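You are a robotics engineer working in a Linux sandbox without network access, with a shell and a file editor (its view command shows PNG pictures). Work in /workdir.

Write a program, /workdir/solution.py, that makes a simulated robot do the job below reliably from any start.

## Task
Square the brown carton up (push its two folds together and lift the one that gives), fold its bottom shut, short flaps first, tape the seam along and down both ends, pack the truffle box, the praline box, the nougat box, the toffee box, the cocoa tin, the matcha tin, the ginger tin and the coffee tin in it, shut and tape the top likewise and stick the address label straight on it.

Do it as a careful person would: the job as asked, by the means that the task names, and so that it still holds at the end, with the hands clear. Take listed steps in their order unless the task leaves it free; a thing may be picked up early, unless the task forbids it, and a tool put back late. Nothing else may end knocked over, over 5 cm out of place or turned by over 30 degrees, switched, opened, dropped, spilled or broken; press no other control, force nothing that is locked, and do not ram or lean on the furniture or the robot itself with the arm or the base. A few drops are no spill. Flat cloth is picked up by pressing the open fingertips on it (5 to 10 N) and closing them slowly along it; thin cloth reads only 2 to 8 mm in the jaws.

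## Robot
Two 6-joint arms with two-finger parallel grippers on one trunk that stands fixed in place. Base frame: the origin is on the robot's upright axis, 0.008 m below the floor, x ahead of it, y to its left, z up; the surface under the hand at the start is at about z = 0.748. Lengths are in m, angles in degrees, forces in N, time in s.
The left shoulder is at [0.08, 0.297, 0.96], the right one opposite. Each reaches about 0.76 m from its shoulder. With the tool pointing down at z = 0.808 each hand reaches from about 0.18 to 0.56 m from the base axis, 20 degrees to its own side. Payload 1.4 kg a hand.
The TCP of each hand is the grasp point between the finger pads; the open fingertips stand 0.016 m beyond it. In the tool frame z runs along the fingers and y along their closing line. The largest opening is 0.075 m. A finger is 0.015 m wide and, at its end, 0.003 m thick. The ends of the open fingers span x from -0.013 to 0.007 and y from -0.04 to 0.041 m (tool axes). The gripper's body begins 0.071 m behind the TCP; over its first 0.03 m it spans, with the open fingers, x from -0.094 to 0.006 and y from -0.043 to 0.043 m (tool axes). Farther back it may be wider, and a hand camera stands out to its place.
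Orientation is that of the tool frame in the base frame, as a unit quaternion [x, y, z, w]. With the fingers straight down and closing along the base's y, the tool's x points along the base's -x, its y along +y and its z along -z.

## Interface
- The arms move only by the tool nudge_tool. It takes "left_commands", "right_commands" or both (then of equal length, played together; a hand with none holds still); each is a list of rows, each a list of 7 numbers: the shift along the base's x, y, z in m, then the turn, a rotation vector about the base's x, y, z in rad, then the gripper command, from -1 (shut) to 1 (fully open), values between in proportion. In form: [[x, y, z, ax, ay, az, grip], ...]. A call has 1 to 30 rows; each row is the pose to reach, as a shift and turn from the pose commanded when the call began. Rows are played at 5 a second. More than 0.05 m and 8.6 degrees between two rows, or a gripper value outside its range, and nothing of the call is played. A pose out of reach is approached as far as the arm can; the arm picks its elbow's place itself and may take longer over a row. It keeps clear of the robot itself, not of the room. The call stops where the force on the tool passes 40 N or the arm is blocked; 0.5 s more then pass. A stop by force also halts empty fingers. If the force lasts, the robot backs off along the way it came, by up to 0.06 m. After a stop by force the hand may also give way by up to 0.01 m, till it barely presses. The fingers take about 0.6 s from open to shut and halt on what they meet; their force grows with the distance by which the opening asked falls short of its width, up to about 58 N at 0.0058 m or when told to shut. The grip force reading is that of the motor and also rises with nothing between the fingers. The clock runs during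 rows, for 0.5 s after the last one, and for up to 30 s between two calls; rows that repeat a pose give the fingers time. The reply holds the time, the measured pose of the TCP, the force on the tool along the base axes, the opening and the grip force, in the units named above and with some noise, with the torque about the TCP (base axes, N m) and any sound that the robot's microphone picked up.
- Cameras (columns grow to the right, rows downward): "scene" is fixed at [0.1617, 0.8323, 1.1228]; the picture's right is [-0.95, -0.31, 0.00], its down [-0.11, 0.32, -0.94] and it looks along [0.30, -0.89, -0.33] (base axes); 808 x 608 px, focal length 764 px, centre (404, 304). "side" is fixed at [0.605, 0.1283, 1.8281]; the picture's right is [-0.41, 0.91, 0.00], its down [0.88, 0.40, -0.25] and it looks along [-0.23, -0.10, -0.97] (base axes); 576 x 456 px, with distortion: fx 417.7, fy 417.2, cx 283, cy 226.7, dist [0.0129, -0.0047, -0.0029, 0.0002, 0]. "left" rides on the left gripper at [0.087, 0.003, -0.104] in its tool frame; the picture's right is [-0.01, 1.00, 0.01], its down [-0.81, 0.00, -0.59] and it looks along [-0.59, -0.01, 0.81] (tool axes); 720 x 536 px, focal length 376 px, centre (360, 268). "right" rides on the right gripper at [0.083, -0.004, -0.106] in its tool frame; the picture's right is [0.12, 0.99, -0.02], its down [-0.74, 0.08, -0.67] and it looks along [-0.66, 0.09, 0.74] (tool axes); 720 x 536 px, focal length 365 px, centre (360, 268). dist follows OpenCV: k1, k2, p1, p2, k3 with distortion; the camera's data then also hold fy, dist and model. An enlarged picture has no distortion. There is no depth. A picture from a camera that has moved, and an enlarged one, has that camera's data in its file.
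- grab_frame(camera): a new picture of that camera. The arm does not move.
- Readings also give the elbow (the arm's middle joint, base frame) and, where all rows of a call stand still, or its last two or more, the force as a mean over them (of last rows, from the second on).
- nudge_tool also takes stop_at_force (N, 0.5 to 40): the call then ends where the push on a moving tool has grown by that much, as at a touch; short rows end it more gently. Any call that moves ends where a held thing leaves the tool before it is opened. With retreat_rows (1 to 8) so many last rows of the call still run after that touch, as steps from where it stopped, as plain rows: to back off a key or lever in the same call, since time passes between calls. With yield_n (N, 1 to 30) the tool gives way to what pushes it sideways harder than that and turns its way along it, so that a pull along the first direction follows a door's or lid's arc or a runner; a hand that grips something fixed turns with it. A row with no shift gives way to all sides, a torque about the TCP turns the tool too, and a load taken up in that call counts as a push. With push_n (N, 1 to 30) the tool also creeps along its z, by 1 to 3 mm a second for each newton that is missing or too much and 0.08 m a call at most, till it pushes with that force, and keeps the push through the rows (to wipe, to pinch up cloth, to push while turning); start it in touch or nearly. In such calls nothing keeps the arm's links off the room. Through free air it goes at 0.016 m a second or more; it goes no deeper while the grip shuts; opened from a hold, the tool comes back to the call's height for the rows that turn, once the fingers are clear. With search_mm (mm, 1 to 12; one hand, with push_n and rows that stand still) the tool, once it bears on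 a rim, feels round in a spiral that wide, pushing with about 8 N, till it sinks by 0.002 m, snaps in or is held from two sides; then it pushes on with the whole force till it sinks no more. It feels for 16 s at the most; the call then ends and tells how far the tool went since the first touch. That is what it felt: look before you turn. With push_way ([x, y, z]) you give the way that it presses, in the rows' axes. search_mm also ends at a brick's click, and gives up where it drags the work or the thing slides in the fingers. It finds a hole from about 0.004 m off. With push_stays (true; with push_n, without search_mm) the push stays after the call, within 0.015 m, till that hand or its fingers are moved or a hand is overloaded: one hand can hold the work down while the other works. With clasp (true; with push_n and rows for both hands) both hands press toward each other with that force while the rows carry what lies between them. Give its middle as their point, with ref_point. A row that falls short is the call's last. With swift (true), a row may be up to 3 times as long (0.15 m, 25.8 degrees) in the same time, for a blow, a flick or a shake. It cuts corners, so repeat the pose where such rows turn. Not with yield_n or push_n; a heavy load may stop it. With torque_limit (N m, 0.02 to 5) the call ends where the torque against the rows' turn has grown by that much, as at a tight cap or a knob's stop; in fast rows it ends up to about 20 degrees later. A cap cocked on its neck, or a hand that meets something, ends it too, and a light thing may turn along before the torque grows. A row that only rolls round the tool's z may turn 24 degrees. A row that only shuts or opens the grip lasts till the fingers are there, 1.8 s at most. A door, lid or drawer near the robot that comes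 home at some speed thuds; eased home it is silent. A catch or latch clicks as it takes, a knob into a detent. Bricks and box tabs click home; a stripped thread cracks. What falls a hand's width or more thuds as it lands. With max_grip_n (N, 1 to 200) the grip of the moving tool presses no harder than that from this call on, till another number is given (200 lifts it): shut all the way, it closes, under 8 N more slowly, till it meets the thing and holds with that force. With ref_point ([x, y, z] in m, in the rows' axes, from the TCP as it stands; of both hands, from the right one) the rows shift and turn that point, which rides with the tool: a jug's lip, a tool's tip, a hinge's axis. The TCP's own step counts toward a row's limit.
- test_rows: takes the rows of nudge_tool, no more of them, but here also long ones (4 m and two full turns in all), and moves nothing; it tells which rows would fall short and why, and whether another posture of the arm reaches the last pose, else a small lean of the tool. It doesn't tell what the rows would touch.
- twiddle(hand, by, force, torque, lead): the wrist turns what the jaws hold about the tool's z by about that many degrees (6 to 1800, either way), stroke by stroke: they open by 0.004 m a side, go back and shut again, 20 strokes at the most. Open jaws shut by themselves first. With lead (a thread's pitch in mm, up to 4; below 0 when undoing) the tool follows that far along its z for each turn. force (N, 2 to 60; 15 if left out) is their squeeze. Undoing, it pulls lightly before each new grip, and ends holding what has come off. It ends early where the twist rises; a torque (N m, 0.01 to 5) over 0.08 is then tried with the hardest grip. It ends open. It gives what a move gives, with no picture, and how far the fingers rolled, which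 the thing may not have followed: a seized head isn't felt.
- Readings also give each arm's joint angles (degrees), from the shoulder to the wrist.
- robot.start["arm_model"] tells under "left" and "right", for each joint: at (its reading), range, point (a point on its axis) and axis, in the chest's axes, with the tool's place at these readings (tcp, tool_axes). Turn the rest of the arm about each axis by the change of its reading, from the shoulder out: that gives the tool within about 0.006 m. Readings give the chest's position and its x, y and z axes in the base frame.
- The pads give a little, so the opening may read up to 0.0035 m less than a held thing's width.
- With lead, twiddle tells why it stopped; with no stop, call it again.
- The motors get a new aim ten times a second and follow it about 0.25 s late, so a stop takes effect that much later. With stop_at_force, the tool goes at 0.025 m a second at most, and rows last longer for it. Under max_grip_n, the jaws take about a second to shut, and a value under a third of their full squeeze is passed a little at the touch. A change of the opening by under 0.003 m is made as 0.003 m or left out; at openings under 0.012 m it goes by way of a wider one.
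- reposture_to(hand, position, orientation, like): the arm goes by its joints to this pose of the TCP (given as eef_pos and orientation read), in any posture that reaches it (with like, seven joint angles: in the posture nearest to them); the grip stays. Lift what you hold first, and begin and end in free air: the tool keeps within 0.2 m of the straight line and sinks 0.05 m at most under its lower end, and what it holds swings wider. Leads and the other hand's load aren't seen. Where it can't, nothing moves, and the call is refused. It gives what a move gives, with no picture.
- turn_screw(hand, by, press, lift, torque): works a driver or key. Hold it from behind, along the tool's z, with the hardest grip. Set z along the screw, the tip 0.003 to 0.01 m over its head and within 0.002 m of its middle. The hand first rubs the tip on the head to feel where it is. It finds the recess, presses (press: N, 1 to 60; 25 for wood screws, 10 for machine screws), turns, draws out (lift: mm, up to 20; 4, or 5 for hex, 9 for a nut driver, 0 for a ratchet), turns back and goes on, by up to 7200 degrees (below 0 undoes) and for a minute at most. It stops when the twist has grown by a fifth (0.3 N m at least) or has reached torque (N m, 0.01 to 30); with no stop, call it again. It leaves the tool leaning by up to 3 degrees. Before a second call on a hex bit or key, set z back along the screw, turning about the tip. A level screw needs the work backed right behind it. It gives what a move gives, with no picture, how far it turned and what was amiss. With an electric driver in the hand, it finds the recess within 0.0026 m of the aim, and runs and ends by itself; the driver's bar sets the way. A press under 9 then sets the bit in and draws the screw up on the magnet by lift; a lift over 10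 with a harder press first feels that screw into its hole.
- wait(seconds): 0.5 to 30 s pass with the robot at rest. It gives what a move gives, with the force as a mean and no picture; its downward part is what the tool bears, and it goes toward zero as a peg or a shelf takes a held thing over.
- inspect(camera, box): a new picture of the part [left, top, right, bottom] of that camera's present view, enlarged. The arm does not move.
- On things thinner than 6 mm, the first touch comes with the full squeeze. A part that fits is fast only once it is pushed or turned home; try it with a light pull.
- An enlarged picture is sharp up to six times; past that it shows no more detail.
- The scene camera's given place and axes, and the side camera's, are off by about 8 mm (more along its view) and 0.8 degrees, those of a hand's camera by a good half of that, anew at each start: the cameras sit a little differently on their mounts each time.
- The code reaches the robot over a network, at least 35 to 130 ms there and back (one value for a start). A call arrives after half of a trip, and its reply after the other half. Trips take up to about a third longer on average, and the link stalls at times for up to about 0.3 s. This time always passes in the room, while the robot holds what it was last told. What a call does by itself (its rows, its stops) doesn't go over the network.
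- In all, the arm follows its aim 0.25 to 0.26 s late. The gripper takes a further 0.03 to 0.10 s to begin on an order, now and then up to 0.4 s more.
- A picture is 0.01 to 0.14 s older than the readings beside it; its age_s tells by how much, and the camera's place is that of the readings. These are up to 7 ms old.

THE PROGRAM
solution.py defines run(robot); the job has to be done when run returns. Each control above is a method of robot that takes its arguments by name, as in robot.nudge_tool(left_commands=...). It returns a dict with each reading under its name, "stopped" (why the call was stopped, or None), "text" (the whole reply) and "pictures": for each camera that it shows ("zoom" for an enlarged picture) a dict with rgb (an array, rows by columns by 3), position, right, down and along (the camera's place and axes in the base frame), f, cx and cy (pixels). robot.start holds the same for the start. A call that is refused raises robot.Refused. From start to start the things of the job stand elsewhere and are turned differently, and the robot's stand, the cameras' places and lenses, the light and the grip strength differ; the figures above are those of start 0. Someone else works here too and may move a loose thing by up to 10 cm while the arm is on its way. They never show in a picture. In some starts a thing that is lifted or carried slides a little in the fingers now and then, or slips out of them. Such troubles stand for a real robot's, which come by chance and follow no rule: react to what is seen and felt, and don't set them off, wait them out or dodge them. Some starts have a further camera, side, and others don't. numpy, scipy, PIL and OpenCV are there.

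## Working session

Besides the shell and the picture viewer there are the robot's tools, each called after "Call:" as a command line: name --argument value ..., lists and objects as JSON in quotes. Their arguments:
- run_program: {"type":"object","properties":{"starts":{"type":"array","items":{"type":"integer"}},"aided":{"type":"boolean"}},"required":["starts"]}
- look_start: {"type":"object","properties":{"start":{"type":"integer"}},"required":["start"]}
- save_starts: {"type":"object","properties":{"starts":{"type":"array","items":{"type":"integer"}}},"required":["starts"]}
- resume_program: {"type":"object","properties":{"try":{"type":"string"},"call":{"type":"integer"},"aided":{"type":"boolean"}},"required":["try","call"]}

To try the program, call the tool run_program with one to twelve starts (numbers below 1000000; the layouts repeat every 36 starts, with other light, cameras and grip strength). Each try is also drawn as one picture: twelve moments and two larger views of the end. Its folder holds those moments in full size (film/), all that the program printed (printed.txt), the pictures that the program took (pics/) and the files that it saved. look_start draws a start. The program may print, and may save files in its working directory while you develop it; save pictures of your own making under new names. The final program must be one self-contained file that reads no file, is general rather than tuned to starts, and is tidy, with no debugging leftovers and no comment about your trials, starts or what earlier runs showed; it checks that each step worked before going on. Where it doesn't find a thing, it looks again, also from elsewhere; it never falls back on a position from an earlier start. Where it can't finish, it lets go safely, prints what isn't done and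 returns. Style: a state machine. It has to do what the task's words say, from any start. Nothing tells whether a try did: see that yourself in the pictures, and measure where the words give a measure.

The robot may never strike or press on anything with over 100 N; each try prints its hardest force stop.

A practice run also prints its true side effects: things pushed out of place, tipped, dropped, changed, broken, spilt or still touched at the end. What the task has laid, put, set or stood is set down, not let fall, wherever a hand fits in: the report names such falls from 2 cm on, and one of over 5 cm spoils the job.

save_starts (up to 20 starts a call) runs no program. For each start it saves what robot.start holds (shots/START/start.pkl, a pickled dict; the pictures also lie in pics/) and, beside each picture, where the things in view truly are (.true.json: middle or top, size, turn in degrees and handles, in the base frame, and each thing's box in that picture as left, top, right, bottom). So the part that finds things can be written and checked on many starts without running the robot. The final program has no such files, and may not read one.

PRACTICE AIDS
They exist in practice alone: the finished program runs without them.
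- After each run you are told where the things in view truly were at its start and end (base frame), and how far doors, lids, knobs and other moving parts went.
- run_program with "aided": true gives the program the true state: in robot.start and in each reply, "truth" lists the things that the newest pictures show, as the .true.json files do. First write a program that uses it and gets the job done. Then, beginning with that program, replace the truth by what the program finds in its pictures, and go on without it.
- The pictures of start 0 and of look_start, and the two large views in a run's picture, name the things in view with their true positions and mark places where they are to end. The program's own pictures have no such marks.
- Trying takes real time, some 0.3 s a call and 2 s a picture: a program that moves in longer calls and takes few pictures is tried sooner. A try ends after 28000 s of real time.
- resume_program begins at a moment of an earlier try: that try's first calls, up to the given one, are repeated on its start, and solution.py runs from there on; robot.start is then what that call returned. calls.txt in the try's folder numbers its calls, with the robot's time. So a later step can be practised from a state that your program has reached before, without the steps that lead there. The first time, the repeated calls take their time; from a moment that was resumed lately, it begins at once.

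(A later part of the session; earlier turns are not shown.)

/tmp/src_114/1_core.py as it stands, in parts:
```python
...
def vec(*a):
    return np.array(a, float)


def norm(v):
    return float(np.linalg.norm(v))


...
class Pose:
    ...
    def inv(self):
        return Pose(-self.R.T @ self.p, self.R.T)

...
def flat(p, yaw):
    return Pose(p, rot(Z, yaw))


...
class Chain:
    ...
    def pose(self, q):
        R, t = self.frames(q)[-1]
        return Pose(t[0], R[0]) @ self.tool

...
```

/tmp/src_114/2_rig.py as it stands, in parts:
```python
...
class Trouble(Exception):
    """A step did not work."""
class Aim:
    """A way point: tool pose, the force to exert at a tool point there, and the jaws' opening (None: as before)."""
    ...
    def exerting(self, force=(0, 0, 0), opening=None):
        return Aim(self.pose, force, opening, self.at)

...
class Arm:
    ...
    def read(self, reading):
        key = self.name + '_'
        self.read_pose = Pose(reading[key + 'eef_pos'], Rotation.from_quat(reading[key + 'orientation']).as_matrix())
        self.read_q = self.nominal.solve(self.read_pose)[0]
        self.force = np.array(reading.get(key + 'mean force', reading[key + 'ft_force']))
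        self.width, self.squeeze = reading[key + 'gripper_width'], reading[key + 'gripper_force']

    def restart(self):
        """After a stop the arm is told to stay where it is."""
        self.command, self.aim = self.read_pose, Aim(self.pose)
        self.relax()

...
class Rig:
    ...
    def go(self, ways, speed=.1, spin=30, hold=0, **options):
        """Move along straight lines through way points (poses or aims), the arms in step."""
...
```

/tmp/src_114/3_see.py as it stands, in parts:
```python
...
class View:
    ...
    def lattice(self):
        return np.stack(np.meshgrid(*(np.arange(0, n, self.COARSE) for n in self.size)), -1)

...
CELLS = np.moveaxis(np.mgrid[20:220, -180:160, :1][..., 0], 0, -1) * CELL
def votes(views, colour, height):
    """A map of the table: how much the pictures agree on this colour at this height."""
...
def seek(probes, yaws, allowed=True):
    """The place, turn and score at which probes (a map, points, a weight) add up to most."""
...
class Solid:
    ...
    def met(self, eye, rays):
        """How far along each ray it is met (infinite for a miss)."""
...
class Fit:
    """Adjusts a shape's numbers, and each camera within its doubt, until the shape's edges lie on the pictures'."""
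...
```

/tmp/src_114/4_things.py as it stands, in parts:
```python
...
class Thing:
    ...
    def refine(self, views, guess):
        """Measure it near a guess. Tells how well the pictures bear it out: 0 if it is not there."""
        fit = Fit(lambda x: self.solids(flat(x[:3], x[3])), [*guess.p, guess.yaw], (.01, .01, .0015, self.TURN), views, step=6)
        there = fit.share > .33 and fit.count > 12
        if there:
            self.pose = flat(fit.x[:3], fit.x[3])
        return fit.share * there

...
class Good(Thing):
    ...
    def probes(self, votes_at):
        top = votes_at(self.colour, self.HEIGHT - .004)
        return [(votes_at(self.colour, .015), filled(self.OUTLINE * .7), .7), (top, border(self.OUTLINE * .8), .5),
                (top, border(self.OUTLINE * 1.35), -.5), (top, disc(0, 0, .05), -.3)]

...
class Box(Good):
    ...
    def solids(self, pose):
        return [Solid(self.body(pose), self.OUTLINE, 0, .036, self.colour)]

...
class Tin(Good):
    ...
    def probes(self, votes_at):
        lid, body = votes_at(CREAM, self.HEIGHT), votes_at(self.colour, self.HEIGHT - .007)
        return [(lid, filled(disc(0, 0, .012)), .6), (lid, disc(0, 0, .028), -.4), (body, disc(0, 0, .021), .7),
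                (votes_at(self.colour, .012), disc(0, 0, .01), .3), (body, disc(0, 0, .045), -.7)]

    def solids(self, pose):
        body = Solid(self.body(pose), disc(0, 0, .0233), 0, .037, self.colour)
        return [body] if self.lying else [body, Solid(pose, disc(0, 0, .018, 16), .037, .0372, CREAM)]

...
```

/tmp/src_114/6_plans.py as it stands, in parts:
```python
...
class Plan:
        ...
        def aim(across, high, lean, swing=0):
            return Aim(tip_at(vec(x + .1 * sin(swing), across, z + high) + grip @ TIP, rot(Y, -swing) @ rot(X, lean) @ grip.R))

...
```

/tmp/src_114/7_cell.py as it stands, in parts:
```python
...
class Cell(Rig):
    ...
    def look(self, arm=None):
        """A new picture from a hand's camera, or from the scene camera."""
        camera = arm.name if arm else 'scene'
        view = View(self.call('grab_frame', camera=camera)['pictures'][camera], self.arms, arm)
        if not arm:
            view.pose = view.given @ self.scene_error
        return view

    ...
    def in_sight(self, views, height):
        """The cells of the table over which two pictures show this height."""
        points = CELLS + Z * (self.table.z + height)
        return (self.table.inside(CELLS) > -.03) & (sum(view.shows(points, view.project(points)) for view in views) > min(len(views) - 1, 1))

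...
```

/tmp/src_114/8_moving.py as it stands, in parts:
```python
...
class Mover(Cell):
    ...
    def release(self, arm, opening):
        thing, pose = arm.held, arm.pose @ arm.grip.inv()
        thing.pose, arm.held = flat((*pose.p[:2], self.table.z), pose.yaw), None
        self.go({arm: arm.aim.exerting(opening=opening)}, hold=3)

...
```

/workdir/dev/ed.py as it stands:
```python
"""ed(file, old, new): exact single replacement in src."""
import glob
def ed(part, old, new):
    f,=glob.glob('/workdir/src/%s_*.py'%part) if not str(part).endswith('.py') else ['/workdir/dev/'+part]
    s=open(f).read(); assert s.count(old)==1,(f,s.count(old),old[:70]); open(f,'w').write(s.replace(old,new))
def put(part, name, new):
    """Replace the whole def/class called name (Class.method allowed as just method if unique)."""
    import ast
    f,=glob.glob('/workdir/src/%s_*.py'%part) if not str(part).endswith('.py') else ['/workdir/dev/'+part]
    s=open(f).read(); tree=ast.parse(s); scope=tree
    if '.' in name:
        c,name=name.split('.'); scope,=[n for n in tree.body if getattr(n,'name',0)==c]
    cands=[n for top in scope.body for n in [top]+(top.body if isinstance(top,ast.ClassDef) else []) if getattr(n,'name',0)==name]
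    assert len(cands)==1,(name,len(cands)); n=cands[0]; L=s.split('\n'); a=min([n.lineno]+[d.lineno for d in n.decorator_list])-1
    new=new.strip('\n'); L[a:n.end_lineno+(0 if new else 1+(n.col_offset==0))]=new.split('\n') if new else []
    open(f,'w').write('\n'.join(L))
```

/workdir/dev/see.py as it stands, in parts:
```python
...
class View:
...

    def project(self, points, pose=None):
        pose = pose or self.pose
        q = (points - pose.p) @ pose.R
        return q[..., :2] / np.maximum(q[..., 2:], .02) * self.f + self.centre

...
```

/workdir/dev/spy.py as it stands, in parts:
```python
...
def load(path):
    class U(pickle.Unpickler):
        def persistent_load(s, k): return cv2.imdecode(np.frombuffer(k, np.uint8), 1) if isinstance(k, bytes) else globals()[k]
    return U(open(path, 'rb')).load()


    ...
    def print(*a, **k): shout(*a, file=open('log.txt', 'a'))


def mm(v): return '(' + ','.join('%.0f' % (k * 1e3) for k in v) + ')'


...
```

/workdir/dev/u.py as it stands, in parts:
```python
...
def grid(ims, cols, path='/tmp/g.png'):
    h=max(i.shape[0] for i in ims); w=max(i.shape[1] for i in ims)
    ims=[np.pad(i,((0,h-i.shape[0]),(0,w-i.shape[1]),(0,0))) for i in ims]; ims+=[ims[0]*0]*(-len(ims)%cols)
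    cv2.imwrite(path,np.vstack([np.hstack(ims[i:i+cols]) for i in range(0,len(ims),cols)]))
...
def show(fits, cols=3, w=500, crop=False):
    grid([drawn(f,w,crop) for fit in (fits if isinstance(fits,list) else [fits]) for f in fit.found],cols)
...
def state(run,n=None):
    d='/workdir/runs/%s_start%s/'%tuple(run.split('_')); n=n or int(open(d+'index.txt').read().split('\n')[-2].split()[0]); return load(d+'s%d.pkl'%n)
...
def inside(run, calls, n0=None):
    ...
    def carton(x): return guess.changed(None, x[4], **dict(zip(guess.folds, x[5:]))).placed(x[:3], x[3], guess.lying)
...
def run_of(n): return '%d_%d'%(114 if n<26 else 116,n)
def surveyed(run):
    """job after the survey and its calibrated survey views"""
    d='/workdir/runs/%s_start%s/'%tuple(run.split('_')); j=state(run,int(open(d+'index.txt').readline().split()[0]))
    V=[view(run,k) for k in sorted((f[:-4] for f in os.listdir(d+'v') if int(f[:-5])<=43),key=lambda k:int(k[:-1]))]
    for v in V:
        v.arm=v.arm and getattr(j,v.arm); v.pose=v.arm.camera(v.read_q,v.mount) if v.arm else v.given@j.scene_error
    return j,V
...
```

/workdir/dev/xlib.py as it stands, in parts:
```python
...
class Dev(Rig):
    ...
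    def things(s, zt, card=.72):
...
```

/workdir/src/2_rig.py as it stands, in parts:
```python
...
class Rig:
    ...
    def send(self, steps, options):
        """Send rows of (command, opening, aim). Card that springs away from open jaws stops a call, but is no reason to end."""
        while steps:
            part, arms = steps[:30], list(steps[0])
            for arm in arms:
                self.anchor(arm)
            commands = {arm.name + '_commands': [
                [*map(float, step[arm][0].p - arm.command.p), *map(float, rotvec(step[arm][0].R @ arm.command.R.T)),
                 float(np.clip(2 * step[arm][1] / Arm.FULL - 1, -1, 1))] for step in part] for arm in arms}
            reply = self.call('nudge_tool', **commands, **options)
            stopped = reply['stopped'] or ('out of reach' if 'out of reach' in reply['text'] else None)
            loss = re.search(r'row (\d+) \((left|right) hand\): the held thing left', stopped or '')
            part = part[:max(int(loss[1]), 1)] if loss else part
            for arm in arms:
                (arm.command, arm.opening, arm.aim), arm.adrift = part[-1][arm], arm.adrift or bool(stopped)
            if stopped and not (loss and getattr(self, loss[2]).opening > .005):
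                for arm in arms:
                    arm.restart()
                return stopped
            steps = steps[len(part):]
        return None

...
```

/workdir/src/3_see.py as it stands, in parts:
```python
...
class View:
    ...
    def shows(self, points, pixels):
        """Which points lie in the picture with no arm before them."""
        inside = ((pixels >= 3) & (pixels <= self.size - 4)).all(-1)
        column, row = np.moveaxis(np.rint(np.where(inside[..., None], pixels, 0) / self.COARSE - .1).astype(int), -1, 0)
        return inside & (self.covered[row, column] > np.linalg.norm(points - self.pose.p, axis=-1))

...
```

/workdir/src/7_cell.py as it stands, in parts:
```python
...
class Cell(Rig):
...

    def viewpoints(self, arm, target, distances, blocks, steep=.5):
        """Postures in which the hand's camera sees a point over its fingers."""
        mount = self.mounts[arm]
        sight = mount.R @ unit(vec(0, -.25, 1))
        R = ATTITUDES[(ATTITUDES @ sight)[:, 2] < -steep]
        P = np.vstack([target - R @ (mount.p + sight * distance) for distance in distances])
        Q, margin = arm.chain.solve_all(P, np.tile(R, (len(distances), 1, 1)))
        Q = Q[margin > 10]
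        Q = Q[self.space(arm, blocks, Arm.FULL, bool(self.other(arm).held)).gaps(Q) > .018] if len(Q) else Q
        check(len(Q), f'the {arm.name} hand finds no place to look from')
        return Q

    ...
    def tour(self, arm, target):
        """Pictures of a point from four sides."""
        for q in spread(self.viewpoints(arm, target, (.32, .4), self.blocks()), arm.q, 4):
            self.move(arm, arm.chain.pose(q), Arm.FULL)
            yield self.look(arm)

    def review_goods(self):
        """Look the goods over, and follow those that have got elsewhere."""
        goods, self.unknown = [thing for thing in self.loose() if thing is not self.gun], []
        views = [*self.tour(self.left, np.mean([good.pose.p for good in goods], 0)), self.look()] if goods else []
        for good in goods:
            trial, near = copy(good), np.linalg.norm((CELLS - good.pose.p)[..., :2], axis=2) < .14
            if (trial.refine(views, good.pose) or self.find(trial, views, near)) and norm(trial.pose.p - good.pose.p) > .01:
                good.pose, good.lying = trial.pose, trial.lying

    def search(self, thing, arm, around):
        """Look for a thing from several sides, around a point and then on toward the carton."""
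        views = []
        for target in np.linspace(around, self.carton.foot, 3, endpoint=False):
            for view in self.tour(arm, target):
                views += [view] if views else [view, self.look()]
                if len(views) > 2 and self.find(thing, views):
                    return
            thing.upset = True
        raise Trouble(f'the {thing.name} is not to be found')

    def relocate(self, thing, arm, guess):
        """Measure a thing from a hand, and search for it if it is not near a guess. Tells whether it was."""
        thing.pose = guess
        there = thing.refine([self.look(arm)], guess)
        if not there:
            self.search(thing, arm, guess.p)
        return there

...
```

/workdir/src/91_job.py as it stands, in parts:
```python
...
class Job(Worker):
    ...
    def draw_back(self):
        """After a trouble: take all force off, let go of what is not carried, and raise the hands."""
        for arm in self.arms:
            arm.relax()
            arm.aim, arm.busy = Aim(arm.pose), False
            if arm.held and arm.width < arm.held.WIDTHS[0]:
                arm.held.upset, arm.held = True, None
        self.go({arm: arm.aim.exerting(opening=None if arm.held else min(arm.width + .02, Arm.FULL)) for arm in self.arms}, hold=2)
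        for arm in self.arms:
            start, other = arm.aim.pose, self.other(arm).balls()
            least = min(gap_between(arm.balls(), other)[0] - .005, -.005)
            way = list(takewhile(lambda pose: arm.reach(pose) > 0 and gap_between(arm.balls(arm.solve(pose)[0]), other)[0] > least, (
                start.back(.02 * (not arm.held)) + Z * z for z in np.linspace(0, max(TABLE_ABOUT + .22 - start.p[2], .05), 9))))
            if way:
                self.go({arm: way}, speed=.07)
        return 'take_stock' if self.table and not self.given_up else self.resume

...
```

```bash
cd /workdir; dev/q <<'E'
from u import *
L=pickle.load(open('/workdir/dev/layouts.pkl','rb')); print(L[3])
T=json.load(open(glob.glob('/workdir/shots/24/pics/*scene.true.json')[0])); print(type(T)); print(str(T)[:900])
for n in range(18,36):
    d='/workdir/runs/%s_start%s/'%tuple(run_of(n).split('_'))
    print(n, open(d+'index.txt').read().split('\n')[:3])
E
cat dev/spy.py | cut -c1-260
```

```text
{'table': (array([0.19 , 0.63 , 0.734]), 4.0), 'carton': array([  0.435,   0.007,   0.734, -80.518]), 'card': (array([0.726, 0.039, 0.735]), 8.818469299962908), 'feeder': (array([ 0.414, -0.401,  0.733]), -27.725444120614792), 'gun': (array([ 0.556, -0.228,  0.733]), -10.975163299910745), 'truffle box': (array([0.638, 0.348, 0.734]), 70.23620533665981), 'praline box': (array([0.281, 0.316, 0.735]), 72.56056911893123), 'nougat box': (array([0.483, 0.384, 0.734]), 78.86255496326865), 'toffee box': (array([0.566, 0.257, 0.734]), 14.379084578223372), 'cocoa tin': (array([0.382, 0.437, 0.735]), -1.8307572733127265e-06), 'matcha tin': (array([0.377, 0.245, 0.735]), 1.2494281490206036e-06), 'ginger tin': (array([0.479, 0.531, 0.735]), 3.3106746981966954e-07), 'coffee tin': (array([0.474, 0.28 ,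 0.734]), -1.5284467629983604e-07)}
<class 'dict'>
{'time_s': 0.0, 'things': [{'name': 'brown carton', 'centre': [0.421, -0.076, 0.732], 'size': [0.23, 0.101, 0.004], 'yaw': -75.0, 'tilt': 0, 'foot_top_z': [0.731, 0.734]}, {'name': 'truffle box', 'centre': [0.463, 0.389, 0.749], 'size': [0.046, 0.046, 0.036], 'yaw': -94.0, 'tilt': 0, 'foot_top_z': [0.731, 0.767], 'box': [164, 254, 198, 281]}, {'name': 'brown carton inside', 'top': [0.378, -0.087, 0.814], 'size': [0.218, 0.148], 'yaw': -75.0}, {'name': 'praline box', 'centre': [0.681, -0.093, 0.749], 'size': [0.046, 0.046, 0.036], 'yaw': 97.0, 'tilt': 0, 'foot_top_z': [0.731, 0.767], 'box': [423, 309, 467, 348]}, {'name': 'nougat box', 'centre': [0.47, 0.148, 0.749], 'size': [0.046, 0.046, 0.036], 'yaw': 78.0, 'tilt': 0, 'foot_top_z': [0.731, 0.767], 'box': [224, 291, 261, 325]}, {'name': 'toffee box', 'centre': [0.592, 0.35, 0.749], 'size': [0.046, 0.046, 0.036], 'yaw': -115.0, 'tilt': 0
18 ['43 46.00 0.4975 0.0990', '57 89.80 0.4976 0.0990', '57 89.80 0.4976 0.0990']
19 ['43 41.50 0.3592 0.1904', '57 85.50 0.3597 0.1901', '57 85.50 0.3597 0.1901']
20 ['43 46.00 0.4504 0.2136', '49 78.40 0.5584 0.2740', '52 84.40 0.5573 0.2756']
21 ['44 47.60 0.3391 0.2065', '75 119.60 0.3257 0.5143', '75 119.60 0.3257 0.5143']
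22 ['44 43.80 0.4544 0.1069', '86 139.50 0.3881 0.3229', '99 160.70 0.3092 0.3770']
23 ['69 123.40 0.2862 0.4710', '72 128.50 0.2859 0.4705', '86 156.70 0.4486 0.1232']
24 ['44 45.70 0.4761 -0.0139', '57 87.20 0.4760 -0.0139', '57 87.20 0.4760 -0.0139']
25 ['43 42.00 0.3753 0.1544', '43 42.00 0.3753 0.1544', '46 63.50 0.3638 0.1624']
26 ['43 45.10 0.2941 0.1490', '86 140.30 0.4125 0.5043', '86 140.30 0.4125 0.5043']
27 ['44 49.50 0.4764 0.1832', '59 93.90 0.4765 0.1822', '59 93.90 0.4765 0.1822']
28 ['44 48.70 0.4366 0.0864', '84 138.20 0.4377 0.5215', '84 138.20 0.4377 0.5215']
29 ['43 47.90 0.3591 0.1959', '56 96.30 0.3591 0.1959', '56 96.30 0.3591 0.1959']
30 ['43 42.70 0.2967 0.1826', '113 184.10 0.5248 0.4743', '113 184.10 0.5248 0.4743']
31 ['68 112.40 0.3515 -0.0300', '71 119.20 0.3404 -0.0361', '85 143.90 0.3765 0.3337']
32 ['44 46.00 0.3180 0.1171', '75 121.00 0.2962 0.5187', '75 121.00 0.2962 0.5187']
33 ['45 55.00 0.2442 0.1305', '103 178.80 0.4252 0.5313', '103 178.80 0.4252 0.5313']
34 ['43 49.50 0.4228 0.2535', '111 192.30 0.4412 0.4356', '111 192.30 0.4412 0.4356']
35 ['43 47.40 0.5329 0.1388', '52 84.70 0.2773 0.3914', '55 91.10 0.2668 0.3966']


# ================================================================ development layer
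import glob, io, os, pickle, time, traceback
np.set_printoptions(precision=3, suppress=True, linewidth=170)


def dumps(x):
    class P(pickle.Pickler):
        def persistent_id(s, o):
            if isinstance(o, type) and globals().get(o.__name__) is o and o.__name__ != 'Counter':
                return o.__name__
            if isinstance(o, np.ndarray) and o.dtype == np.uint8 and o.ndim == 3 and o.size > 1e6:
                return cv2.imencode('.jpg', o, [cv2.IMWRITE_JPEG_QUALITY, 97])[1].tobytes()
            if isinstance(o, Colour):
                return next((k for k in ('BROWN', 'RED', 'AMBER', 'NAVY', 'DARK', 'WHITE', 'CREAM') if globals()[k] is o), None)
    f = io.BytesIO(); P(f, 4).dump(x); return f.getvalue()


def load(path):
    class U(pickle.Unpickler):
        def persistent_load(s, k): return cv2.imdecode(np.frombuffer(k, np.uint8), 1) if isinstance(k, bytes) else globals()[k]
    return U(open(path, 'rb')).load()


shout = print
if '__file__' not in globals() or 'dev' not in __file__:
    def print(*a, **k): shout(*a, file=open('log.txt', 'a'))


def mm(v): return '(' + ','.join('%.0f' % (k * 1e3) for k in v) + ')'


Thing.upset = False


class Spy(Job):
    LOUD, doubts, unknown = (), 0, []

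    def __init__(s, robot):
        s.n, s.truth, s.G, s.t, s.cpu = 0, {}, Pose(), 0, time.process_time()
        s.note(robot.start)
        super().__init__(robot)

    def note(s, r):
        s.t = r.get('time', s.t)
        s.truth.update({t['name']: dict(t, n=s.n) for t in r.get('truth') or []})

    def call(s, name, **k):
        s.n += 1
        r = super().call(name, **k); s.note(r)
        if name == 'nudge_tool':
            s.extra += [l for l in r['text'].split('\n') if not (l.startswith(('left_', 'right_', 'chest', 'time', 'stops so far')) or 'joints allow' in l)]
            open('truths.pkl', 'ab').write(pickle.dumps((s.n, s.truth, [(a.q, a.width, a.force, a.nominal.solve(Pose(a.command.p + k[a.name + '_commands'][-1][:3], Rotation.from_rotvec(k[a.name + '_commands'][-1][3:6]).as_matrix() @ a.command.R))[0] + a.errors
        return r

    def play(s, rows, **k):
        s.extra = []
        stopped = super().play(rows, **k)
        who = [f.name for f in traceback.extract_stack()[:-1] if f.name not in ('play', 'go', 'call', 'follow', 'move', 'approach')][-2:]
        line = '#%d %.0fs %s ' % (s.n, s.t, '.'.join(who)) + ' '.join(
            '%s%s e%s F%s w%.0f' % (a.name[0], mm(a.pose @ a.aim.at - Z * (s.table.z if s.table else 0)), mm(-a.lag()), mm(a.force / 1e3), a.width * 1e3)
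            for a in rows) + ' | ' + s.carton_truth() + (' !! %s %s' % (stopped or '', s.extra) if s.extra or stopped else '')
        open('trace.txt', 'a').write(line + '\n')
        if stopped or any('rip' not in e for e in s.extra): print('  !!', s.n, '.'.join(who), stopped, [e[:90] for e in s.extra])
        return stopped

    def true_carton(s):
        T, c = s.truth, s.carton
        if c is None or 'brown carton back wall' not in T: return None
        middle = s.G @ ((vec(*T['brown carton']['centre']) + T['brown carton back wall']['centre']) / 2)
        flaps = [t for k, t in T.items() if k.endswith('flap')]
        yaw = c.pose.yaw + wrap(T['brown carton']['yaw'] + s.G.yaw - c.pose.yaw, 180)
        c = c.placed(vec(*middle[:2], s.table.z), yaw, c.lying)
        near = {k: min(flaps, key=lambda t: norm(s.G @ vec(*t['pivot']) - c.hinge(k)[0].p)) for k in c.folds}
        return middle, yaw, T['brown carton']['tilt'], T['brown carton left wall']['now'], {k: t['now'] for k, t in near.items()}, near

    def carton_truth(s):
        try:
            middle, yaw, tilt, corner, folds, _ = s.true_carton()
            return 'T%s y%.0f t%.0f c%.0f f%s' % (mm(middle - Z * s.table.z), yaw, tilt, corner, '/'.join('%.0f' % f for f in folds.values())) + '?' * (s.n - min(s.truth[k]['n'] for k in ('brown carton', 'brown carton back wall', 'brown carton left wall')) > 3
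        except Exception:
            return ''

    def look(s, arm=None):
        view = super().look(arm); view.name = '%d%s' % (s.n, arm.name[0] if arm else 's')
        d = dict(view.__dict__, rgb=cv2.imencode('.png', view.rgb, [cv2.IMWRITE_PNG_COMPRESSION, 1])[1], arm=arm and arm.name)
        os.makedirs('v', exist_ok=True); open('v/%s.pkl' % view.name, 'wb').write(dumps((d, s.truth)))
        return view

    def calibrate(s):
        views = super().calibrate()
        t = s.truth.get('brown carton')
        if t:
            s.G = flat(s.carton.foot, s.carton.pose.yaw) @ flat((vec(*t['centre']) + s.truth['brown carton back wall']['centre']) / 2 * (1, 1, 0) + Z * t['foot_top_z'][0], t['yaw']).inv()
            print('gauge', mm(s.G @ s.carton.foot - s.carton.foot), '%.1f' % s.G.yaw)
        return views

    def true_pose(s, thing):
        t = s.truth.get({'tape gun': 'red tape gun', 'label feeder': 'address label'}.get(thing.name, thing.name))
        return t and flat(s.G @ vec(*t['centre']), t.get('yaw', 0) + s.G.yaw + 90 * (thing is s.feeder))

    def compare(s, thing, limit=0):
        t = s.true_pose(thing)
        if t and thing.pose:
            d, a = (thing.pose.p - t.p)[:2], 0 if isinstance(thing, Tin) else wrap(thing.pose.yaw - t.yaw, 90 if isinstance(thing, Box) else 360)
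            if norm(d) > limit or abs(a) > limit * 1e3: print('  #%d %s off %s %.0f' % (s.n, thing.name, mm(d), a))

    def find(s, thing, views, allowed=True):
        r = super().find(thing, views, allowed)
        if allowed is True: s.compare(thing, .008) if r else print('  not found', thing.name)
        return r

    def review_goods(s):
        was = [g.pose for g in s.goods]; r = super().review_goods()
        for g, p in zip(s.goods, was):
            if g.pose is not p: print('  #%d MOVED %s by %s' % (s.n, g.name, mm(g.pose.p - p.p))); s.compare(g)
        return r

    def confirm(s, thing, arm):
        try: return super().confirm(thing, arm)
        finally: s.compare(thing, .004)

    def fit_carton(s, views, guess, *a, **k):
        r = super().fit_carton(views, guess, *a, **k)
        open('fits.pkl', 'ab').write(dumps(([v.name for v in views], guess, s.table.z, s.G, s.truth, s.state)))
        s.fitted = max(getattr(s, 'fitted', (0, 0, 0)), (s.n, *r[:2]), key=lambda k: k[:2])
        return r

    def seen(s, tag):
        _, share, c = s.fitted
        print('  #%d %s %.2f %s y%.0f %s c%.0f f%s | %s' % (s.n, tag, share, mm(c.middle - Z * s.table.z), c.pose.yaw, 'LY' if c.lying else 'UP', c.corner,
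                                                          '/'.join('%.0f' % f for f in c.folds.values()), s.carton_truth()))

    def see_carton(s, *others):
        try: return super().see_carton(*others)
        finally: s.seen('see')

    def confirm_carton(s, *a, **k):
        try: return super().confirm_carton(*a, **k)
        except Trouble:
            s.seen('CONF'); raise

    def see_roller(s):
        r = super().see_roller(); print('  #%d slip' % s.n, mm(s.right.grip @ r - Gun.ROLLER)); return r

    def bare_spots(s):
        r = super().bare_spots(); print('  #%d bare %d facing %.2f' % (s.n, r, unit(s.right.pose @ s.mounts[s.right].p - s.carton.hinge('right')[0].p) @ s.carton.pose.R[:, 0])); return r

    def course(s):
        print('  places', [mm(p.foot[:2]) + '%.0f' % p.pose.yaw for p in s.places]); return super().course()

    def step(s):
        was = s.state
        super().step(); s.keep()
        print('= %s -> %s #%d %.0fs cpu%.0f' % (was, s.state, s.n, s.t, time.process_time() - s.cpu), flush=True)
        if UNTIL(s): s.state = None

    def keep(s):
        robot, s.robot = s.robot, None
        open('s%d.pkl' % s.n, 'wb').write(dumps(s)); s.robot = robot
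        open('index.txt', 'a').write('%d %.2f %.4f %.4f\n' % (s.n, s.t, *s.left.read_pose.p[:2]))


def resumed(robot):
    """RESUME = folder pattern, e.g. '105_start4[46]'. Takes the last state saved before the resumed call."""
    r, found = robot.start, []
    for d in glob.glob('/workdir/runs/' + RESUME):
        calls = [(abs(float(l.split()[1]) - r['time']), int(l.split()[0])) for l in open(d + '/calls.txt') if l[0].isdigit()]
        dt, call = min(calls, key=lambda k: (round(k[0], 2), -k[1]))
        n = max((k for k in (int(l.split()[0]) for l in open(d + '/index.txt')) if k <= call), default=None)
        if n and dt < 25:
            job = load(d + '/s%d.pkl' % n)
            found.append((norm(np.array(job.left.model['tcp']) - r['arm_model']['left']['tcp']) + norm(np.array(job.right.model['tcp']) - r['arm_model']['right']['tcp']) + dt * 1e-3 if 'arm_model' in r else dt, d, n, job))
    _, d, n, job = min(found, key=lambda k: k[0])
    job.robot, job.cpu = robot, time.process_time(); job.note(r); job.heard = []
    for a in job.arms:
        was = a.read_pose; a.read(r)
        if norm(was.p - a.read_pose.p) > .003: a.restart(); a.adrift = True
    shout('resumed', d[14:], n)
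    return job


def run(robot):
    job = resumed(robot) if robot.start['time'] > 1 else Spy(robot)
    HOOK(job)
    try: job.run()
    except Exception as e:
        print(traceback.format_exc()); shout('CRASH', repr(e))
    shout('done', job.done, dict(job.failures), job.n)


def HOOK(job): pass
def UNTIL(job): return False
RESUME = 0
```

```bash
cd /workdir; cat >> dev/u.py <<'E'
def true_of(n):
    T={}
    for m in (n%36,n%36+36):
        for f in glob.glob('/workdir/shots/%d/pics/*.true.json'%m):
            for t in json.load(open(f))['things']: T.setdefault(t['name'],t)
    return T
E
dev/q <<'E'
from u import *
L=pickle.load(open('/workdir/dev/layouts.pkl','rb'))
print(list(true_of(23)))
for n in range(18,36):
    d='/workdir/runs/%s_start%s/'%tuple(run_of(n).split('_')); T=true_of(n)
    j=state(run_of(n),int(open(d+'index.txt').readline().split()[0]))
    lay=dict(table=(j.table.pose.p,j.table.pose.yaw),carton=np.r_[j.carton.foot,j.carton.pose.yaw])
    s=''
    for k,t in [('card',j.card),('feeder',j.feeder),('gun',j.gun)]+[(g.name,g) for g in j.goods]:
        tt=T.get({'gun':'red tape gun','feeder':'address label'}.get(k,k))
        if t.pose and (not tt or norm(t.pose.p[:2]-tt['centre'][:2])<.02): lay[k]=(t.pose.p,t.pose.yaw)
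        elif tt: lay[k]=(vec(*tt['centre'][:2],j.table.z),tt.get('yaw',0)+90*(k=='feeder')); s+=' T:'+k
        else: s+=' MISSING '+k
    L[n]=lay; print(n,mm(j.table.pose.p),round(j.table.pose.yaw),'%.2f'%j.table.score,s, j.card.pose and (mm(j.table.pose.inv()@j.card.pose.p),round(j.card.pose.yaw-j.table.pose.yaw)),'carton',mm(j.table.pose.inv()@j.carton.foot),round(j.carton.pose.yaw-j.table.pose.yaw))
for n in range(18):
    l=L[n]; T=flat(*l['table']).inv(); print(n,mm(T@l['card'][0]),round(l['card'][1]-l['table'][1]),mm(T@l['carton'][:3]),round(l['carton'][3]-l['table'][1]),end=' | ')
pickle.dump(L,open('/tmp/L.pkl','wb'))
E
```

```text
['brown carton', 'truffle box', 'brown carton inside', 'praline box', 'nougat box', 'toffee box', 'cocoa tin', 'matcha tin', 'ginger tin', 'coffee tin', 'address label', 'brown carton back top flap', 'brown carton back wall', 'brown carton front top flap', 'brown carton left top flap', 'brown carton back bottom flap']
18 (255,590,742) -1 1.29  ('(477,-622,1)', 0) carton (204,-642,0) -83
19 (210,685,744) 0 1.39  ('(477,-628,1)', 0) carton (195,-610,0) -73
20 (310,665,744) -2 1.26  ('(483,-545,0)', -3) carton (133,-659,0) -91
21 (275,690,735) 0 1.47  ('(473,-613,1)', 3) carton (178,-603,0) -93
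22 (245,545,748) 0 1.27  ('(469,-588,2)', -3) carton (193,-595,0) -96
23 (210,380,748) -5 0.50  T:feeder MISSING gun ('(344,-766,2)', -33) carton (110,-610,0) -121
24 (300,480,732) -4 1.27  MISSING card None carton (183,-630,0) -72
25 (315,645,747) -1 1.39  ('(484,-591,1)', 4) carton (193,-581,0) -108
26 (160,605,747) 3 1.13  ('(478,-627,0)', 0) carton (181,-624,0) -88
27 (215,625,743) 4 1.47  ('(472,-625,-0)', 0) carton (185,-623,0) -89
28 (240,570,750) 3 1.14  ('(449,-582,0)', 6) carton (131,-635,0) -71
29 (340,655,733) 0 1.44  ('(496,-553,0)', 1) carton (144,-612,0) -85
30 (300,615,738) -7 1.24  ('(468,-665,-1)', -4) carton (140,-608,0) -94
31 (235,525,751) -1 1.17  T:matcha tin ('(409,-678,2)', 5) carton (202,-617,0) -74
32 (225,605,749) -3 0.80  ('(463,-639,1)', -2) carton (176,-605,0) -96
33 (150,585,748) 2 0.97  ('(497,-590,-0)', -2) carton (120,-555,0) -88
34 (190,655,738) 2 1.19  ('(503,-563,-0)', -1) carton (163,-606,0) -80
35 (345,640,745) -4 1.42  ('(474,-623,1)', 0) carton (199,-635,0) -84
0 (429,-714,1) -5 (217,-573,0) -88 | 1 (479,-626,0) -3 (144,-532,0) -78 | 2 (481,-582,-0) -9 (128,-515,0) -78 | 3 (493,-627,1) 5 (201,-638,0) -85 | 4 (505,-649,-0) 2 (124,-478,0) -87 | 5 (488,-642,-0) -6 (138,-617,0) -79 | 6 (474,-711,1) 4 (195,-647,0) -94 | 7 (482,-668,0) 7 (147,-515,0) -94 | 8 (452,-503,-0) -3 (126,-611,0) -92 | 9 (483,-560,1) 7 (223,-532,0) -82 | 10 (497,-531,0) -5 (176,-510,0) -102 | 11 (474,-620,1) 0 (136,-553,0) -63 | 12 (460,-690,1) 4 (178,-615,0) -90 | 13 (422,-710,1) 0 (140,-554,0) -79 | 14 (480,-617,0) -5 (150,-526,0) -92 | 15 (468,-710,1) 3 (165,-523,0) -85 | 16 (485,-548,0) 0 (267,-533,0) -90 | 17 (486,-588,0) -1 (151,-544,0) -99 | 
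```

```bash
cd /workdir; grep -i -h "gun\|label" runs/114_start23/printed.txt | head -5; ls runs/114_start23 | head -30; dev/q <<'E'
from u import *
L=pickle.load(open('/tmp/L.pkl','rb'))
z=L[23]['carton'][2]
L[23].update(table=(vec(.49,.36,z),-38.),gun=(vec(.115,-.47,z),-23.))
L[24].update(card=(vec(.72,-.02,L[24]['carton'][2]),-6.))
pickle.dump(L,open('/workdir/dev/layouts.pkl','wb'))
for n in (23,24,25,27,33): print(n,{k[:6]:(mm(v[0][:2]),round(v[1])) if k!='carton' else v for k,v in L[n].items()})
E
```

```text
calls.txt
film
film.png
fits.pkl
index.txt
log.txt
pics
printed.txt
s155.pkl
s158.pkl
s172.pkl
s242.pkl
s245.pkl
s262.pkl
s330.pkl
s333.pkl
s347.pkl
s417.pkl
s420.pkl
s437.pkl
s505.pkl
s508.pkl
s509.pkl
s69.pkl
s72.pkl
s86.pkl
solution.py
trace.txt
truths.pkl
v
23 {'table': ('(490,360)', -38), 'carton': array([   0.267,   -0.238,    0.748, -126.273]), 'card': ('(486,-413)', -38), 'feeder': ('(33,-586)', -38), 'truffl': ('(697,22)', 68), 'pralin': ('(499,-205)', 3), 'nougat': ('(611,31)', 27), 'toffee': ('(445,97)', 42), 'cocoa ': ('(510,171)', 2), 'matcha': ('(577,-181)', -1), 'ginger': ('(495,-72)', -2), 'coffee': ('(405,158)', -1), 'gun': ('(115,-470)', -23)}
24 {'table': ('(300,480)', -4), 'carton': array([  0.439,  -0.161,   0.732, -75.832]), 'feeder': ('(419,-583)', -29), 'gun': ('(431,-419)', -27), 'truffl': ('(466,371)', 83), 'pralin': ('(676,-106)', 8), 'nougat': ('(470,139)', 77), 'toffee': ('(588,333)', 71), 'cocoa ': ('(675,194)', 0), 'matcha': ('(433,266)', 0), 'ginger': ('(593,120)', 1), 'coffee': ('(403,154)', 0), 'card': ('(720,-20)', -6)}
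25 {'table': ('(315,645)', -1), 'carton': array([   0.498,    0.061,    0.747, -109.066]), 'card': ('(788,46)', 3), 'feeder': ('(544,-451)', 0), 'gun': ('(613,-291)', -3), 'truffl': ('(684,39)', 10), 'pralin': ('(634,301)', 42), 'nougat': ('(359,156)', 84), 'toffee': ('(728,199)', 33), 'cocoa ': ('(539,364)', -1), 'matcha': ('(650,393)', 2), 'ginger': ('(460,410)', 0), 'coffee': ('(395,478)', -1)}
27 {'table': ('(215,625)', 4), 'carton': array([  0.443,   0.016,   0.743, -85.077]), 'card': ('(730,34)', 4), 'feeder': ('(505,-409)', 3), 'gun': ('(494,-271)', 22), 'truffl': ('(395,469)', 53), 'pralin': ('(516,468)', 85), 'nougat': ('(370,337)', 39), 'toffee': ('(629,354)', 10), 'cocoa ': ('(581,414)', -2), 'matcha': ('(517,268)', 0), 'ginger': ('(613,277)', 2), 'coffee': ('(641,106)', -1)}
33 {'table': ('(150,585)', 2), 'carton': array([  0.289,   0.035,   0.748, -86.107]), 'card': ('(668,12)', 0), 'feeder': ('(282,-502)', 28), 'gun': ('(454,-307)', -44), 'truffl': ('(468,218)', 24), 'pralin': ('(351,320)', -7), 'nougat': ('(215,416)', 76), 'toffee': ('(411,424)', 60), 'cocoa ': ('(242,342)', 0), 'matcha': ('(537,322)', -1), 'ginger': ('(477,73)', 4), 'coffee': ('(586,205)', 0)}
```

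Call:
look_start --start 23

```text
time: 0.0
left_eef_pos: [0.2917, 0.4184, 0.9876]
left_orientation: [0.0, 1.0, 0.005, 0.002]
left_ft_force: [-0.2, -0.8, 1.1]
left_torque: [-0.02, 0.0, 0.03]
left_gripper_width: 0.0749
left_gripper_force: 0.0
left_joint angles: [-23.0, 5.7, 0.0, 96.9, 77.0, 90.5, -23.0]
left_elbow: [0.102, 0.3179, 1.2228]
right_eef_pos: [0.3059, -0.2975, 0.9877]
right_orientation: [-0.004, 1.0, 0.004, 0.001]
right_ft_force: [-0.2, 0.3, 0.7]
right_torque: [0.02, -0.03, 0.02]
right_gripper_width: 0.0749
right_gripper_force: 0.1
right_joint angles: [0.3, 3.7, 0.0, 99.0, 77.2, 89.5, -0.2]
right_elbow: [0.0969, -0.3002, 1.2229]
chest position: [-0.0, 0.0001, 0.9599]
chest axes: [[1.0, 0.0, 0.0], [0.0, 1.0, 0.0], [0.0, 0.0, 1.0]]
pictures: runs/118_start23/pics/000_scene.png, runs/118_start23/pics/000_right.png, runs/118_start23/pics/000_left.png, runs/118_start23/pics/000_side.png
```

```bash
cd /workdir; dev/q <<'E'
from u import *
grid([cv2.imread('/workdir/runs/118_start23/pics/000_%s.png'%k) for k in ('scene','side')],2)
E
```

```text
(no output)
```

View /tmp/g.png

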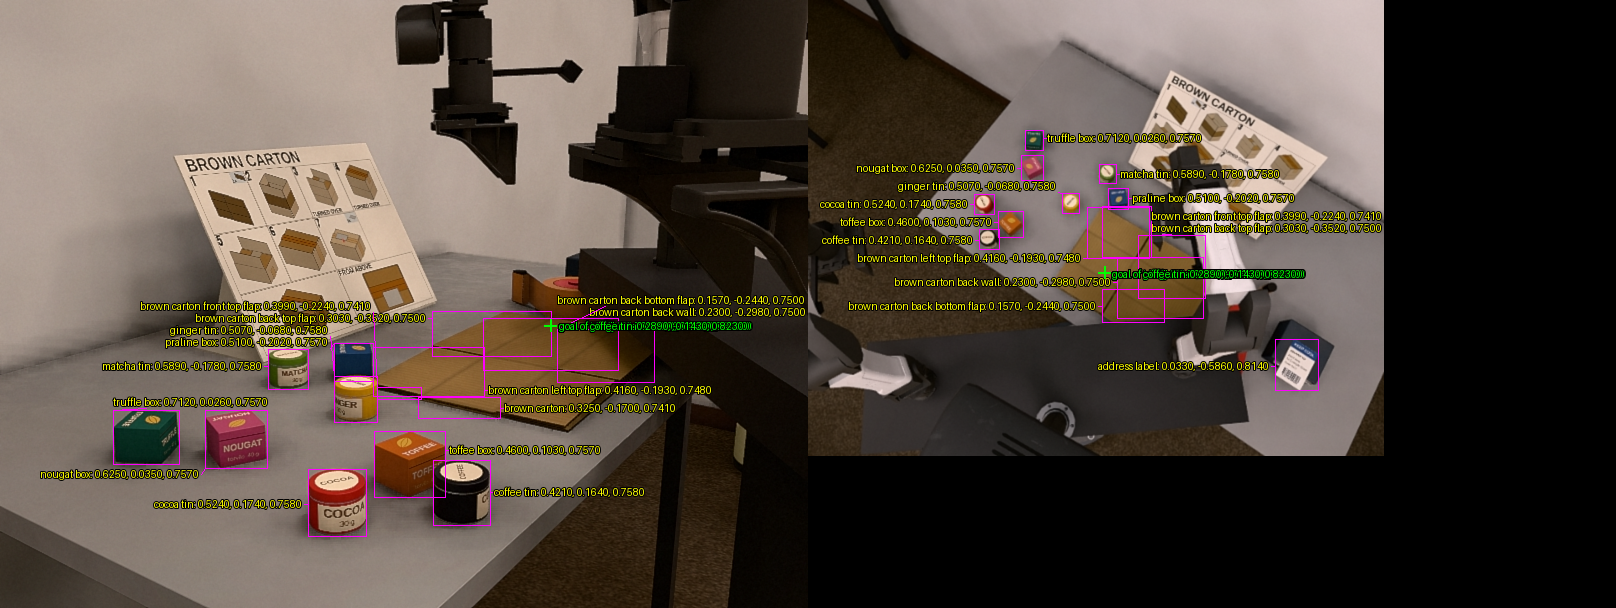

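```bash
cd /workdir; grep -h "held thing left" runs/1[01][0-9]_start*/log.txt | grep '!!' | awk '{print $3, ($4=="None"?"None":"STOP")}' | sort | uniq -c | sort -rn; sed -n 464,496p src/90_work.py; sed -n 273,325p src/90_work.py
```

```text
    157 fold.crease None
     17 slide.back_off None
      9 pinch.nip None
      9 lift.back_off STOP
      2 enter.travel STOP
      1 roll_tape.travel STOP
      1 put_down.travel STOP
      1 put_down.settle STOP
    def take_label(self, step):
        arm = self.right
        self.aim_camera(arm, self.feeder.pose.p + Z * Feeder.HEIGHT, lambda q: norm(q - arm.solve(step.aims[0].pose)[0]))
        slip = self.confirm(self.feeder, arm)
        near, there, bent, *off = (aim.within(slip) for aim in step.aims)
        self.approach(Step(1, arm, [near, there], step.hand), opening=.036)
        self.go({arm: there}, speed=.04, hold=1)
        check(norm(arm.lag()) < .008, 'the jaws do not get onto the label')
        self.settle(arm, tries=2)
        self.nip(arm, bent)
        self.go({arm: off}, speed=.04, hold=1)

    def stick_label(self, take, lay, hold, place, grip):
        """Take the label from its feeder, lay it on the carton and press it down."""
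        left, right = self.arms
        if not right.held:
            self.take_label(take)
            right.held, right.grip = Label('label'), grip
        self.move(right, lay.aims[0].pose + Z * .02)
        self.go({right: lay.aims[0]}, speed=.04, hold=1)
        self.settle(right)
        self.go({right: lay.aims[1:-3]}, speed=.03, hold=1)
        right.held, right.busy = None, True
        self.dab(hold.aims[0], 6)
        self.jaws(right, .012, hold=3)
        self.go({right: lay.aims[-3:]}, speed=.03)
        self.stand_back(right)
        for along in (.018, 0, -.018, -.038):
            self.back_off({left: Z * .025})
            press = dab_plan(tuple((place @ (X * along))[:2].round(3))).best(left, self.carton.pose, self.surroundings())
            check(press.merit > 0, 'the hand cannot press the label down')
            self.dab(press.aims[0], 6)
        self.back_off({left: Z * .025})
    def check_gun(self, within):
        """See that the gun lies in the jaws as it did before it was lifted. A nose that has sagged a little is allowed for."""
        arm = self.right
        check(arm.width > Gun.WIDTHS[0], 'the tape gun slipped from the jaws')
        slip = arm.grip.R @ (self.see_roller() - self.roller)
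        if -.016 < slip[2] < -.005:
            arm.grip = Pose(arm.grip.p, rot(Y, math.degrees(slip[2] / (Gun.ROLLER - arm.grip.p)[0])) @ arm.grip.R)
            slip[2] = 0
        reach = min(arm.reach(rolling(arm.grip, *point).within(self.carton.pose).pose) for point in TAPING)
        check(norm(slip) < within and reach > 0, 'the tape gun slid in the jaws')

    def roll_tape(self, within):
        """With the gun in the right hand: hold the long flaps shut and tape up one end, along the seam and down the other."""
        carton, (left, right), wide, high = self.carton, self.arms, AT_WALL + .005, ON_TOP + .004
        hold, steady = self.holding(carton, right.grip)
        check(min(hold.merit, steady.merit) > 0, 'the left hand cannot hold the flaps down')
        self.move(right, rolling(right.grip, *TAPING[0]).within(carton.pose).pose)
        self.check_gun(within)
        right.busy, self.heard = True, []
        self.shut_flaps(hold)
        self.float_roller(10, (wide, -TAB))
        for z in (-TAB, -.042, -.025, -.008):
            self.press_roller(AT_WALL, z, 10, -X * 5.5)
        check('rip' in self.heard, 'the tape does not run')
        self.float_roller(6, (wide, -.008), (wide, .01), (.122, high), (.104, high))
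        for point in ((.104, ON_TOP, 6), TAPING[3]):
            self.press_roller(*point, -Z * 6)
        self.back_off({left: Z * .03})
        self.dab(steady.aims[0].within(self.carton.pose @ carton.pose.inv()), 18)
        for point in (*TAPING[4:6], (-.08, ON_TOP, -42), TAPING[6]):
            self.press_roller(*point, -Z * 6)
        self.go({left: left.aim.exerting(-Z * 9)})
        self.float_roller(-55, (-.1, high), (-.122, high), (-wide, .012))
        self.float_roller(-55, (-wide, -.01))
        self.go({left: left.aim.exerting(-Z * 18)})
        for z in (-.01, -.026, -.042, -TAB):
            self.press_roller(-AT_WALL, z, -55, X * 6)
        self.cut_tape()
        self.back_off({left: Z * .03})
        self.move(left, raised(left, 45))
        self.back_off({right: Z * .08})
        right.busy = False

    def cut_tape(self):
        """Tip the gun onto its blade till the tape has parted, and draw it away."""
        (left, right), self.heard = self.arms, []
        for pitch, force in ((-47, 5), (-41, 6), (-40, 8), (-39, 10), (-38, 11)):
            if 'snap' not in self.heard:
                self.press_roller(-AT_WALL, -TAB, pitch, X * force)
        right.relax()
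        self.go({right: rolling(right.grip, -AT_WALL - .03, -TAB, -40).within(self.carton.pose),
                 left: left.aim.exerting(Z * left.aim.force[2])}, speed=.04, hold=1)
```

```bash
cd /workdir; dev/q <<'E'
from ed import *
# 1. a loss is a trouble
ed(2,"""                for arm in arms:
                    arm.restart()
                return stopped
""","""                for arm in arms:
                    arm.restart()
                if loss and getattr(self, loss[2]).held:
                    raise Trouble(f'the {getattr(self, loss[2]).held.name} slipped from the jaws')
                return stopped
""")
ed(91,"""            arm.aim, arm.busy = Aim(arm.pose), False
            if arm.held and arm.width < arm.held.WIDTHS[0]:
                arm.held.upset, arm.held = True, None
        self.go({arm: arm.aim.exerting(opening=None if arm.held else min(arm.width + .02, Arm.FULL)) for arm in self.arms}, hold=2)
        for arm in self.arms:
""","""            arm.aim, arm.busy = Aim(arm.pose), False
        self.go({arm: arm.aim.exerting(opening=None if arm.held else min(arm.width + .02, Arm.FULL)) for arm in self.arms}, hold=5)
        for arm in self.arms:
            if arm.held and arm.width < arm.held.WIDTHS[0]:
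                arm.held.upset = True
                self.release(arm, arm.width + .02)
""")
# 2. things that hide others
ed(3,'''    def project(self, points, pose=None):''','''    def hide_behind(self, solids):
        """Count what lies behind these solids as covered, too."""
        rays = self.rays(self.lattice())
        far = np.min([solid.met(self.pose.p, rays) for solid in solids], 0) * np.linalg.norm(rays, axis=2)
        self.covered = np.minimum(self.covered, cv2.erode(np.minimum(far, 9), np.ones((3, 3))))

    def project(self, points, pose=None):''')
ed(3,"Which points lie in the picture with no arm before them.","Which points lie in the picture and are not covered.")
ed(7,'''    def viewpoints(self, arm''','''    def screens(self):
        """What may hide the small things."""
        return self.carton.solids() + (self.card.solids(self.card.pose) if self.card.pose else [])

    def peer(self, arm=None):
        """A new picture for finding small things."""
        view = self.look(arm)
        view.hide_behind(self.screens())
        return view

    def viewpoints(self, arm''')
ed(7,"            yield self.look(arm)","            yield self.peer(arm)")
ed(7,"for good in goods], 0)), self.look()] if goods","for good in goods], 0)), self.peer()] if goods")
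ed(7,"else [view, self.look()]","else [view, self.peer()]")
ed(7,"there = thing.refine([self.look(arm)], guess)","there = thing.refine([self.peer(arm)], guess)")
E
cat runs/116_start26/log.txt | grep -v " see " | tail -22 | cut -c1-170; head -12 runs/116_start31/log.txt | cut -c1-170
```

```text
  not found matcha tin
  not found matcha tin
  not found matcha tin
  not found matcha tin
pack: the matcha tin is not to be found
= pack -> draw_back #777 1410s cpu105
= draw_back -> take_stock #780 1417s cpu105
= take_stock -> pack #794 1449s cpu106
  not found matcha tin
  not found matcha tin
  not found matcha tin
  not found matcha tin
  not found matcha tin
  not found matcha tin
  not found matcha tin
  not found matcha tin
  not found matcha tin
  not found matcha tin
  not found matcha tin
pack: the matcha tin is not to be found
= pack -> draw_back #823 1522s cpu114
Not done: packing the goods, folding its top, taping its top, sticking the label on, putting the tape gun back.
  not found matcha tin
  not found matcha tin
  not found matcha tin
  not found matcha tin
  not found matcha tin
  not found matcha tin
  not found matcha tin
  not found matcha tin
  not found matcha tin
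  not found matcha tin
  not found matcha tin
  not found matcha tin
```

```bash
cd /workdir; dev/q <<'E'
from u import *
def test(j,t,V,tag):
    allowed=(j.table.inside(CELLS)>-.03)&j.in_sight(V,.02)
    place,yaw,score=seek(t.probes(lambda c,z: votes(V,c,j.table.z+z)),t.YAWS,allowed)
    g=flat(place+Z*j.table.z,yaw)
    fit=Fit(lambda x: t.solids(flat(x[:3], x[3])), [*g.p, g.yaw], (.01, .01, .0015, t.TURN), V, step=6)
    print(tag,mm(place),'%.2f share %.2f count %.0f'%(score,fit.share,fit.count),mm(fit.x[:2])); return fit
j=state('116_26',794); d='/workdir/runs/116_start26/v'
names=sorted((f[:-4] for f in os.listdir(d) if 795<int(f[:-5])<=823),key=lambda k:int(k[:-1])); print(names)
V=[view('116_26',k) for k in names]; t=j.goods[5]; t.lying=False
test(j,t,V,'plain')
for v in V: v.hide_behind(j.screens())
f=test(j,t,V,'hid')
for k in (4,6,10): test(j,t,V[:k],k)
j,V=surveyed('116_31'); t=j.goods[5]; t.lying=False
test(j,t,V,'plain')
for v in V: v.hide_behind(j.screens())
f2=test(j,t,V,'hid')
show([f,f2],6,260,True)
E
```

```text
['796l', '798l', '799s', '801l', '804l', '806l', '808l', '811l', '813l', '815l', '817l', '819l', '821l', '823l']
plain (605,70,0) 0.83 share 0.19 count 39 (603,72)
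hid (600,70,0) 0.82 share 0.27 count 38 (603,73)
4 (140,450,0) -0.09 share 0.00 count 0 (140,450)
6 (605,70,0) 0.75 share 0.28 count 22 (605,69)
10 (605,70,0) 0.87 share 0.33 count 35 (603,72)
plain (695,95,0) 0.92 share 0.25 count 166 (697,96)
hid (700,95,0) 1.30 share 0.37 count 142 (697,96)
```

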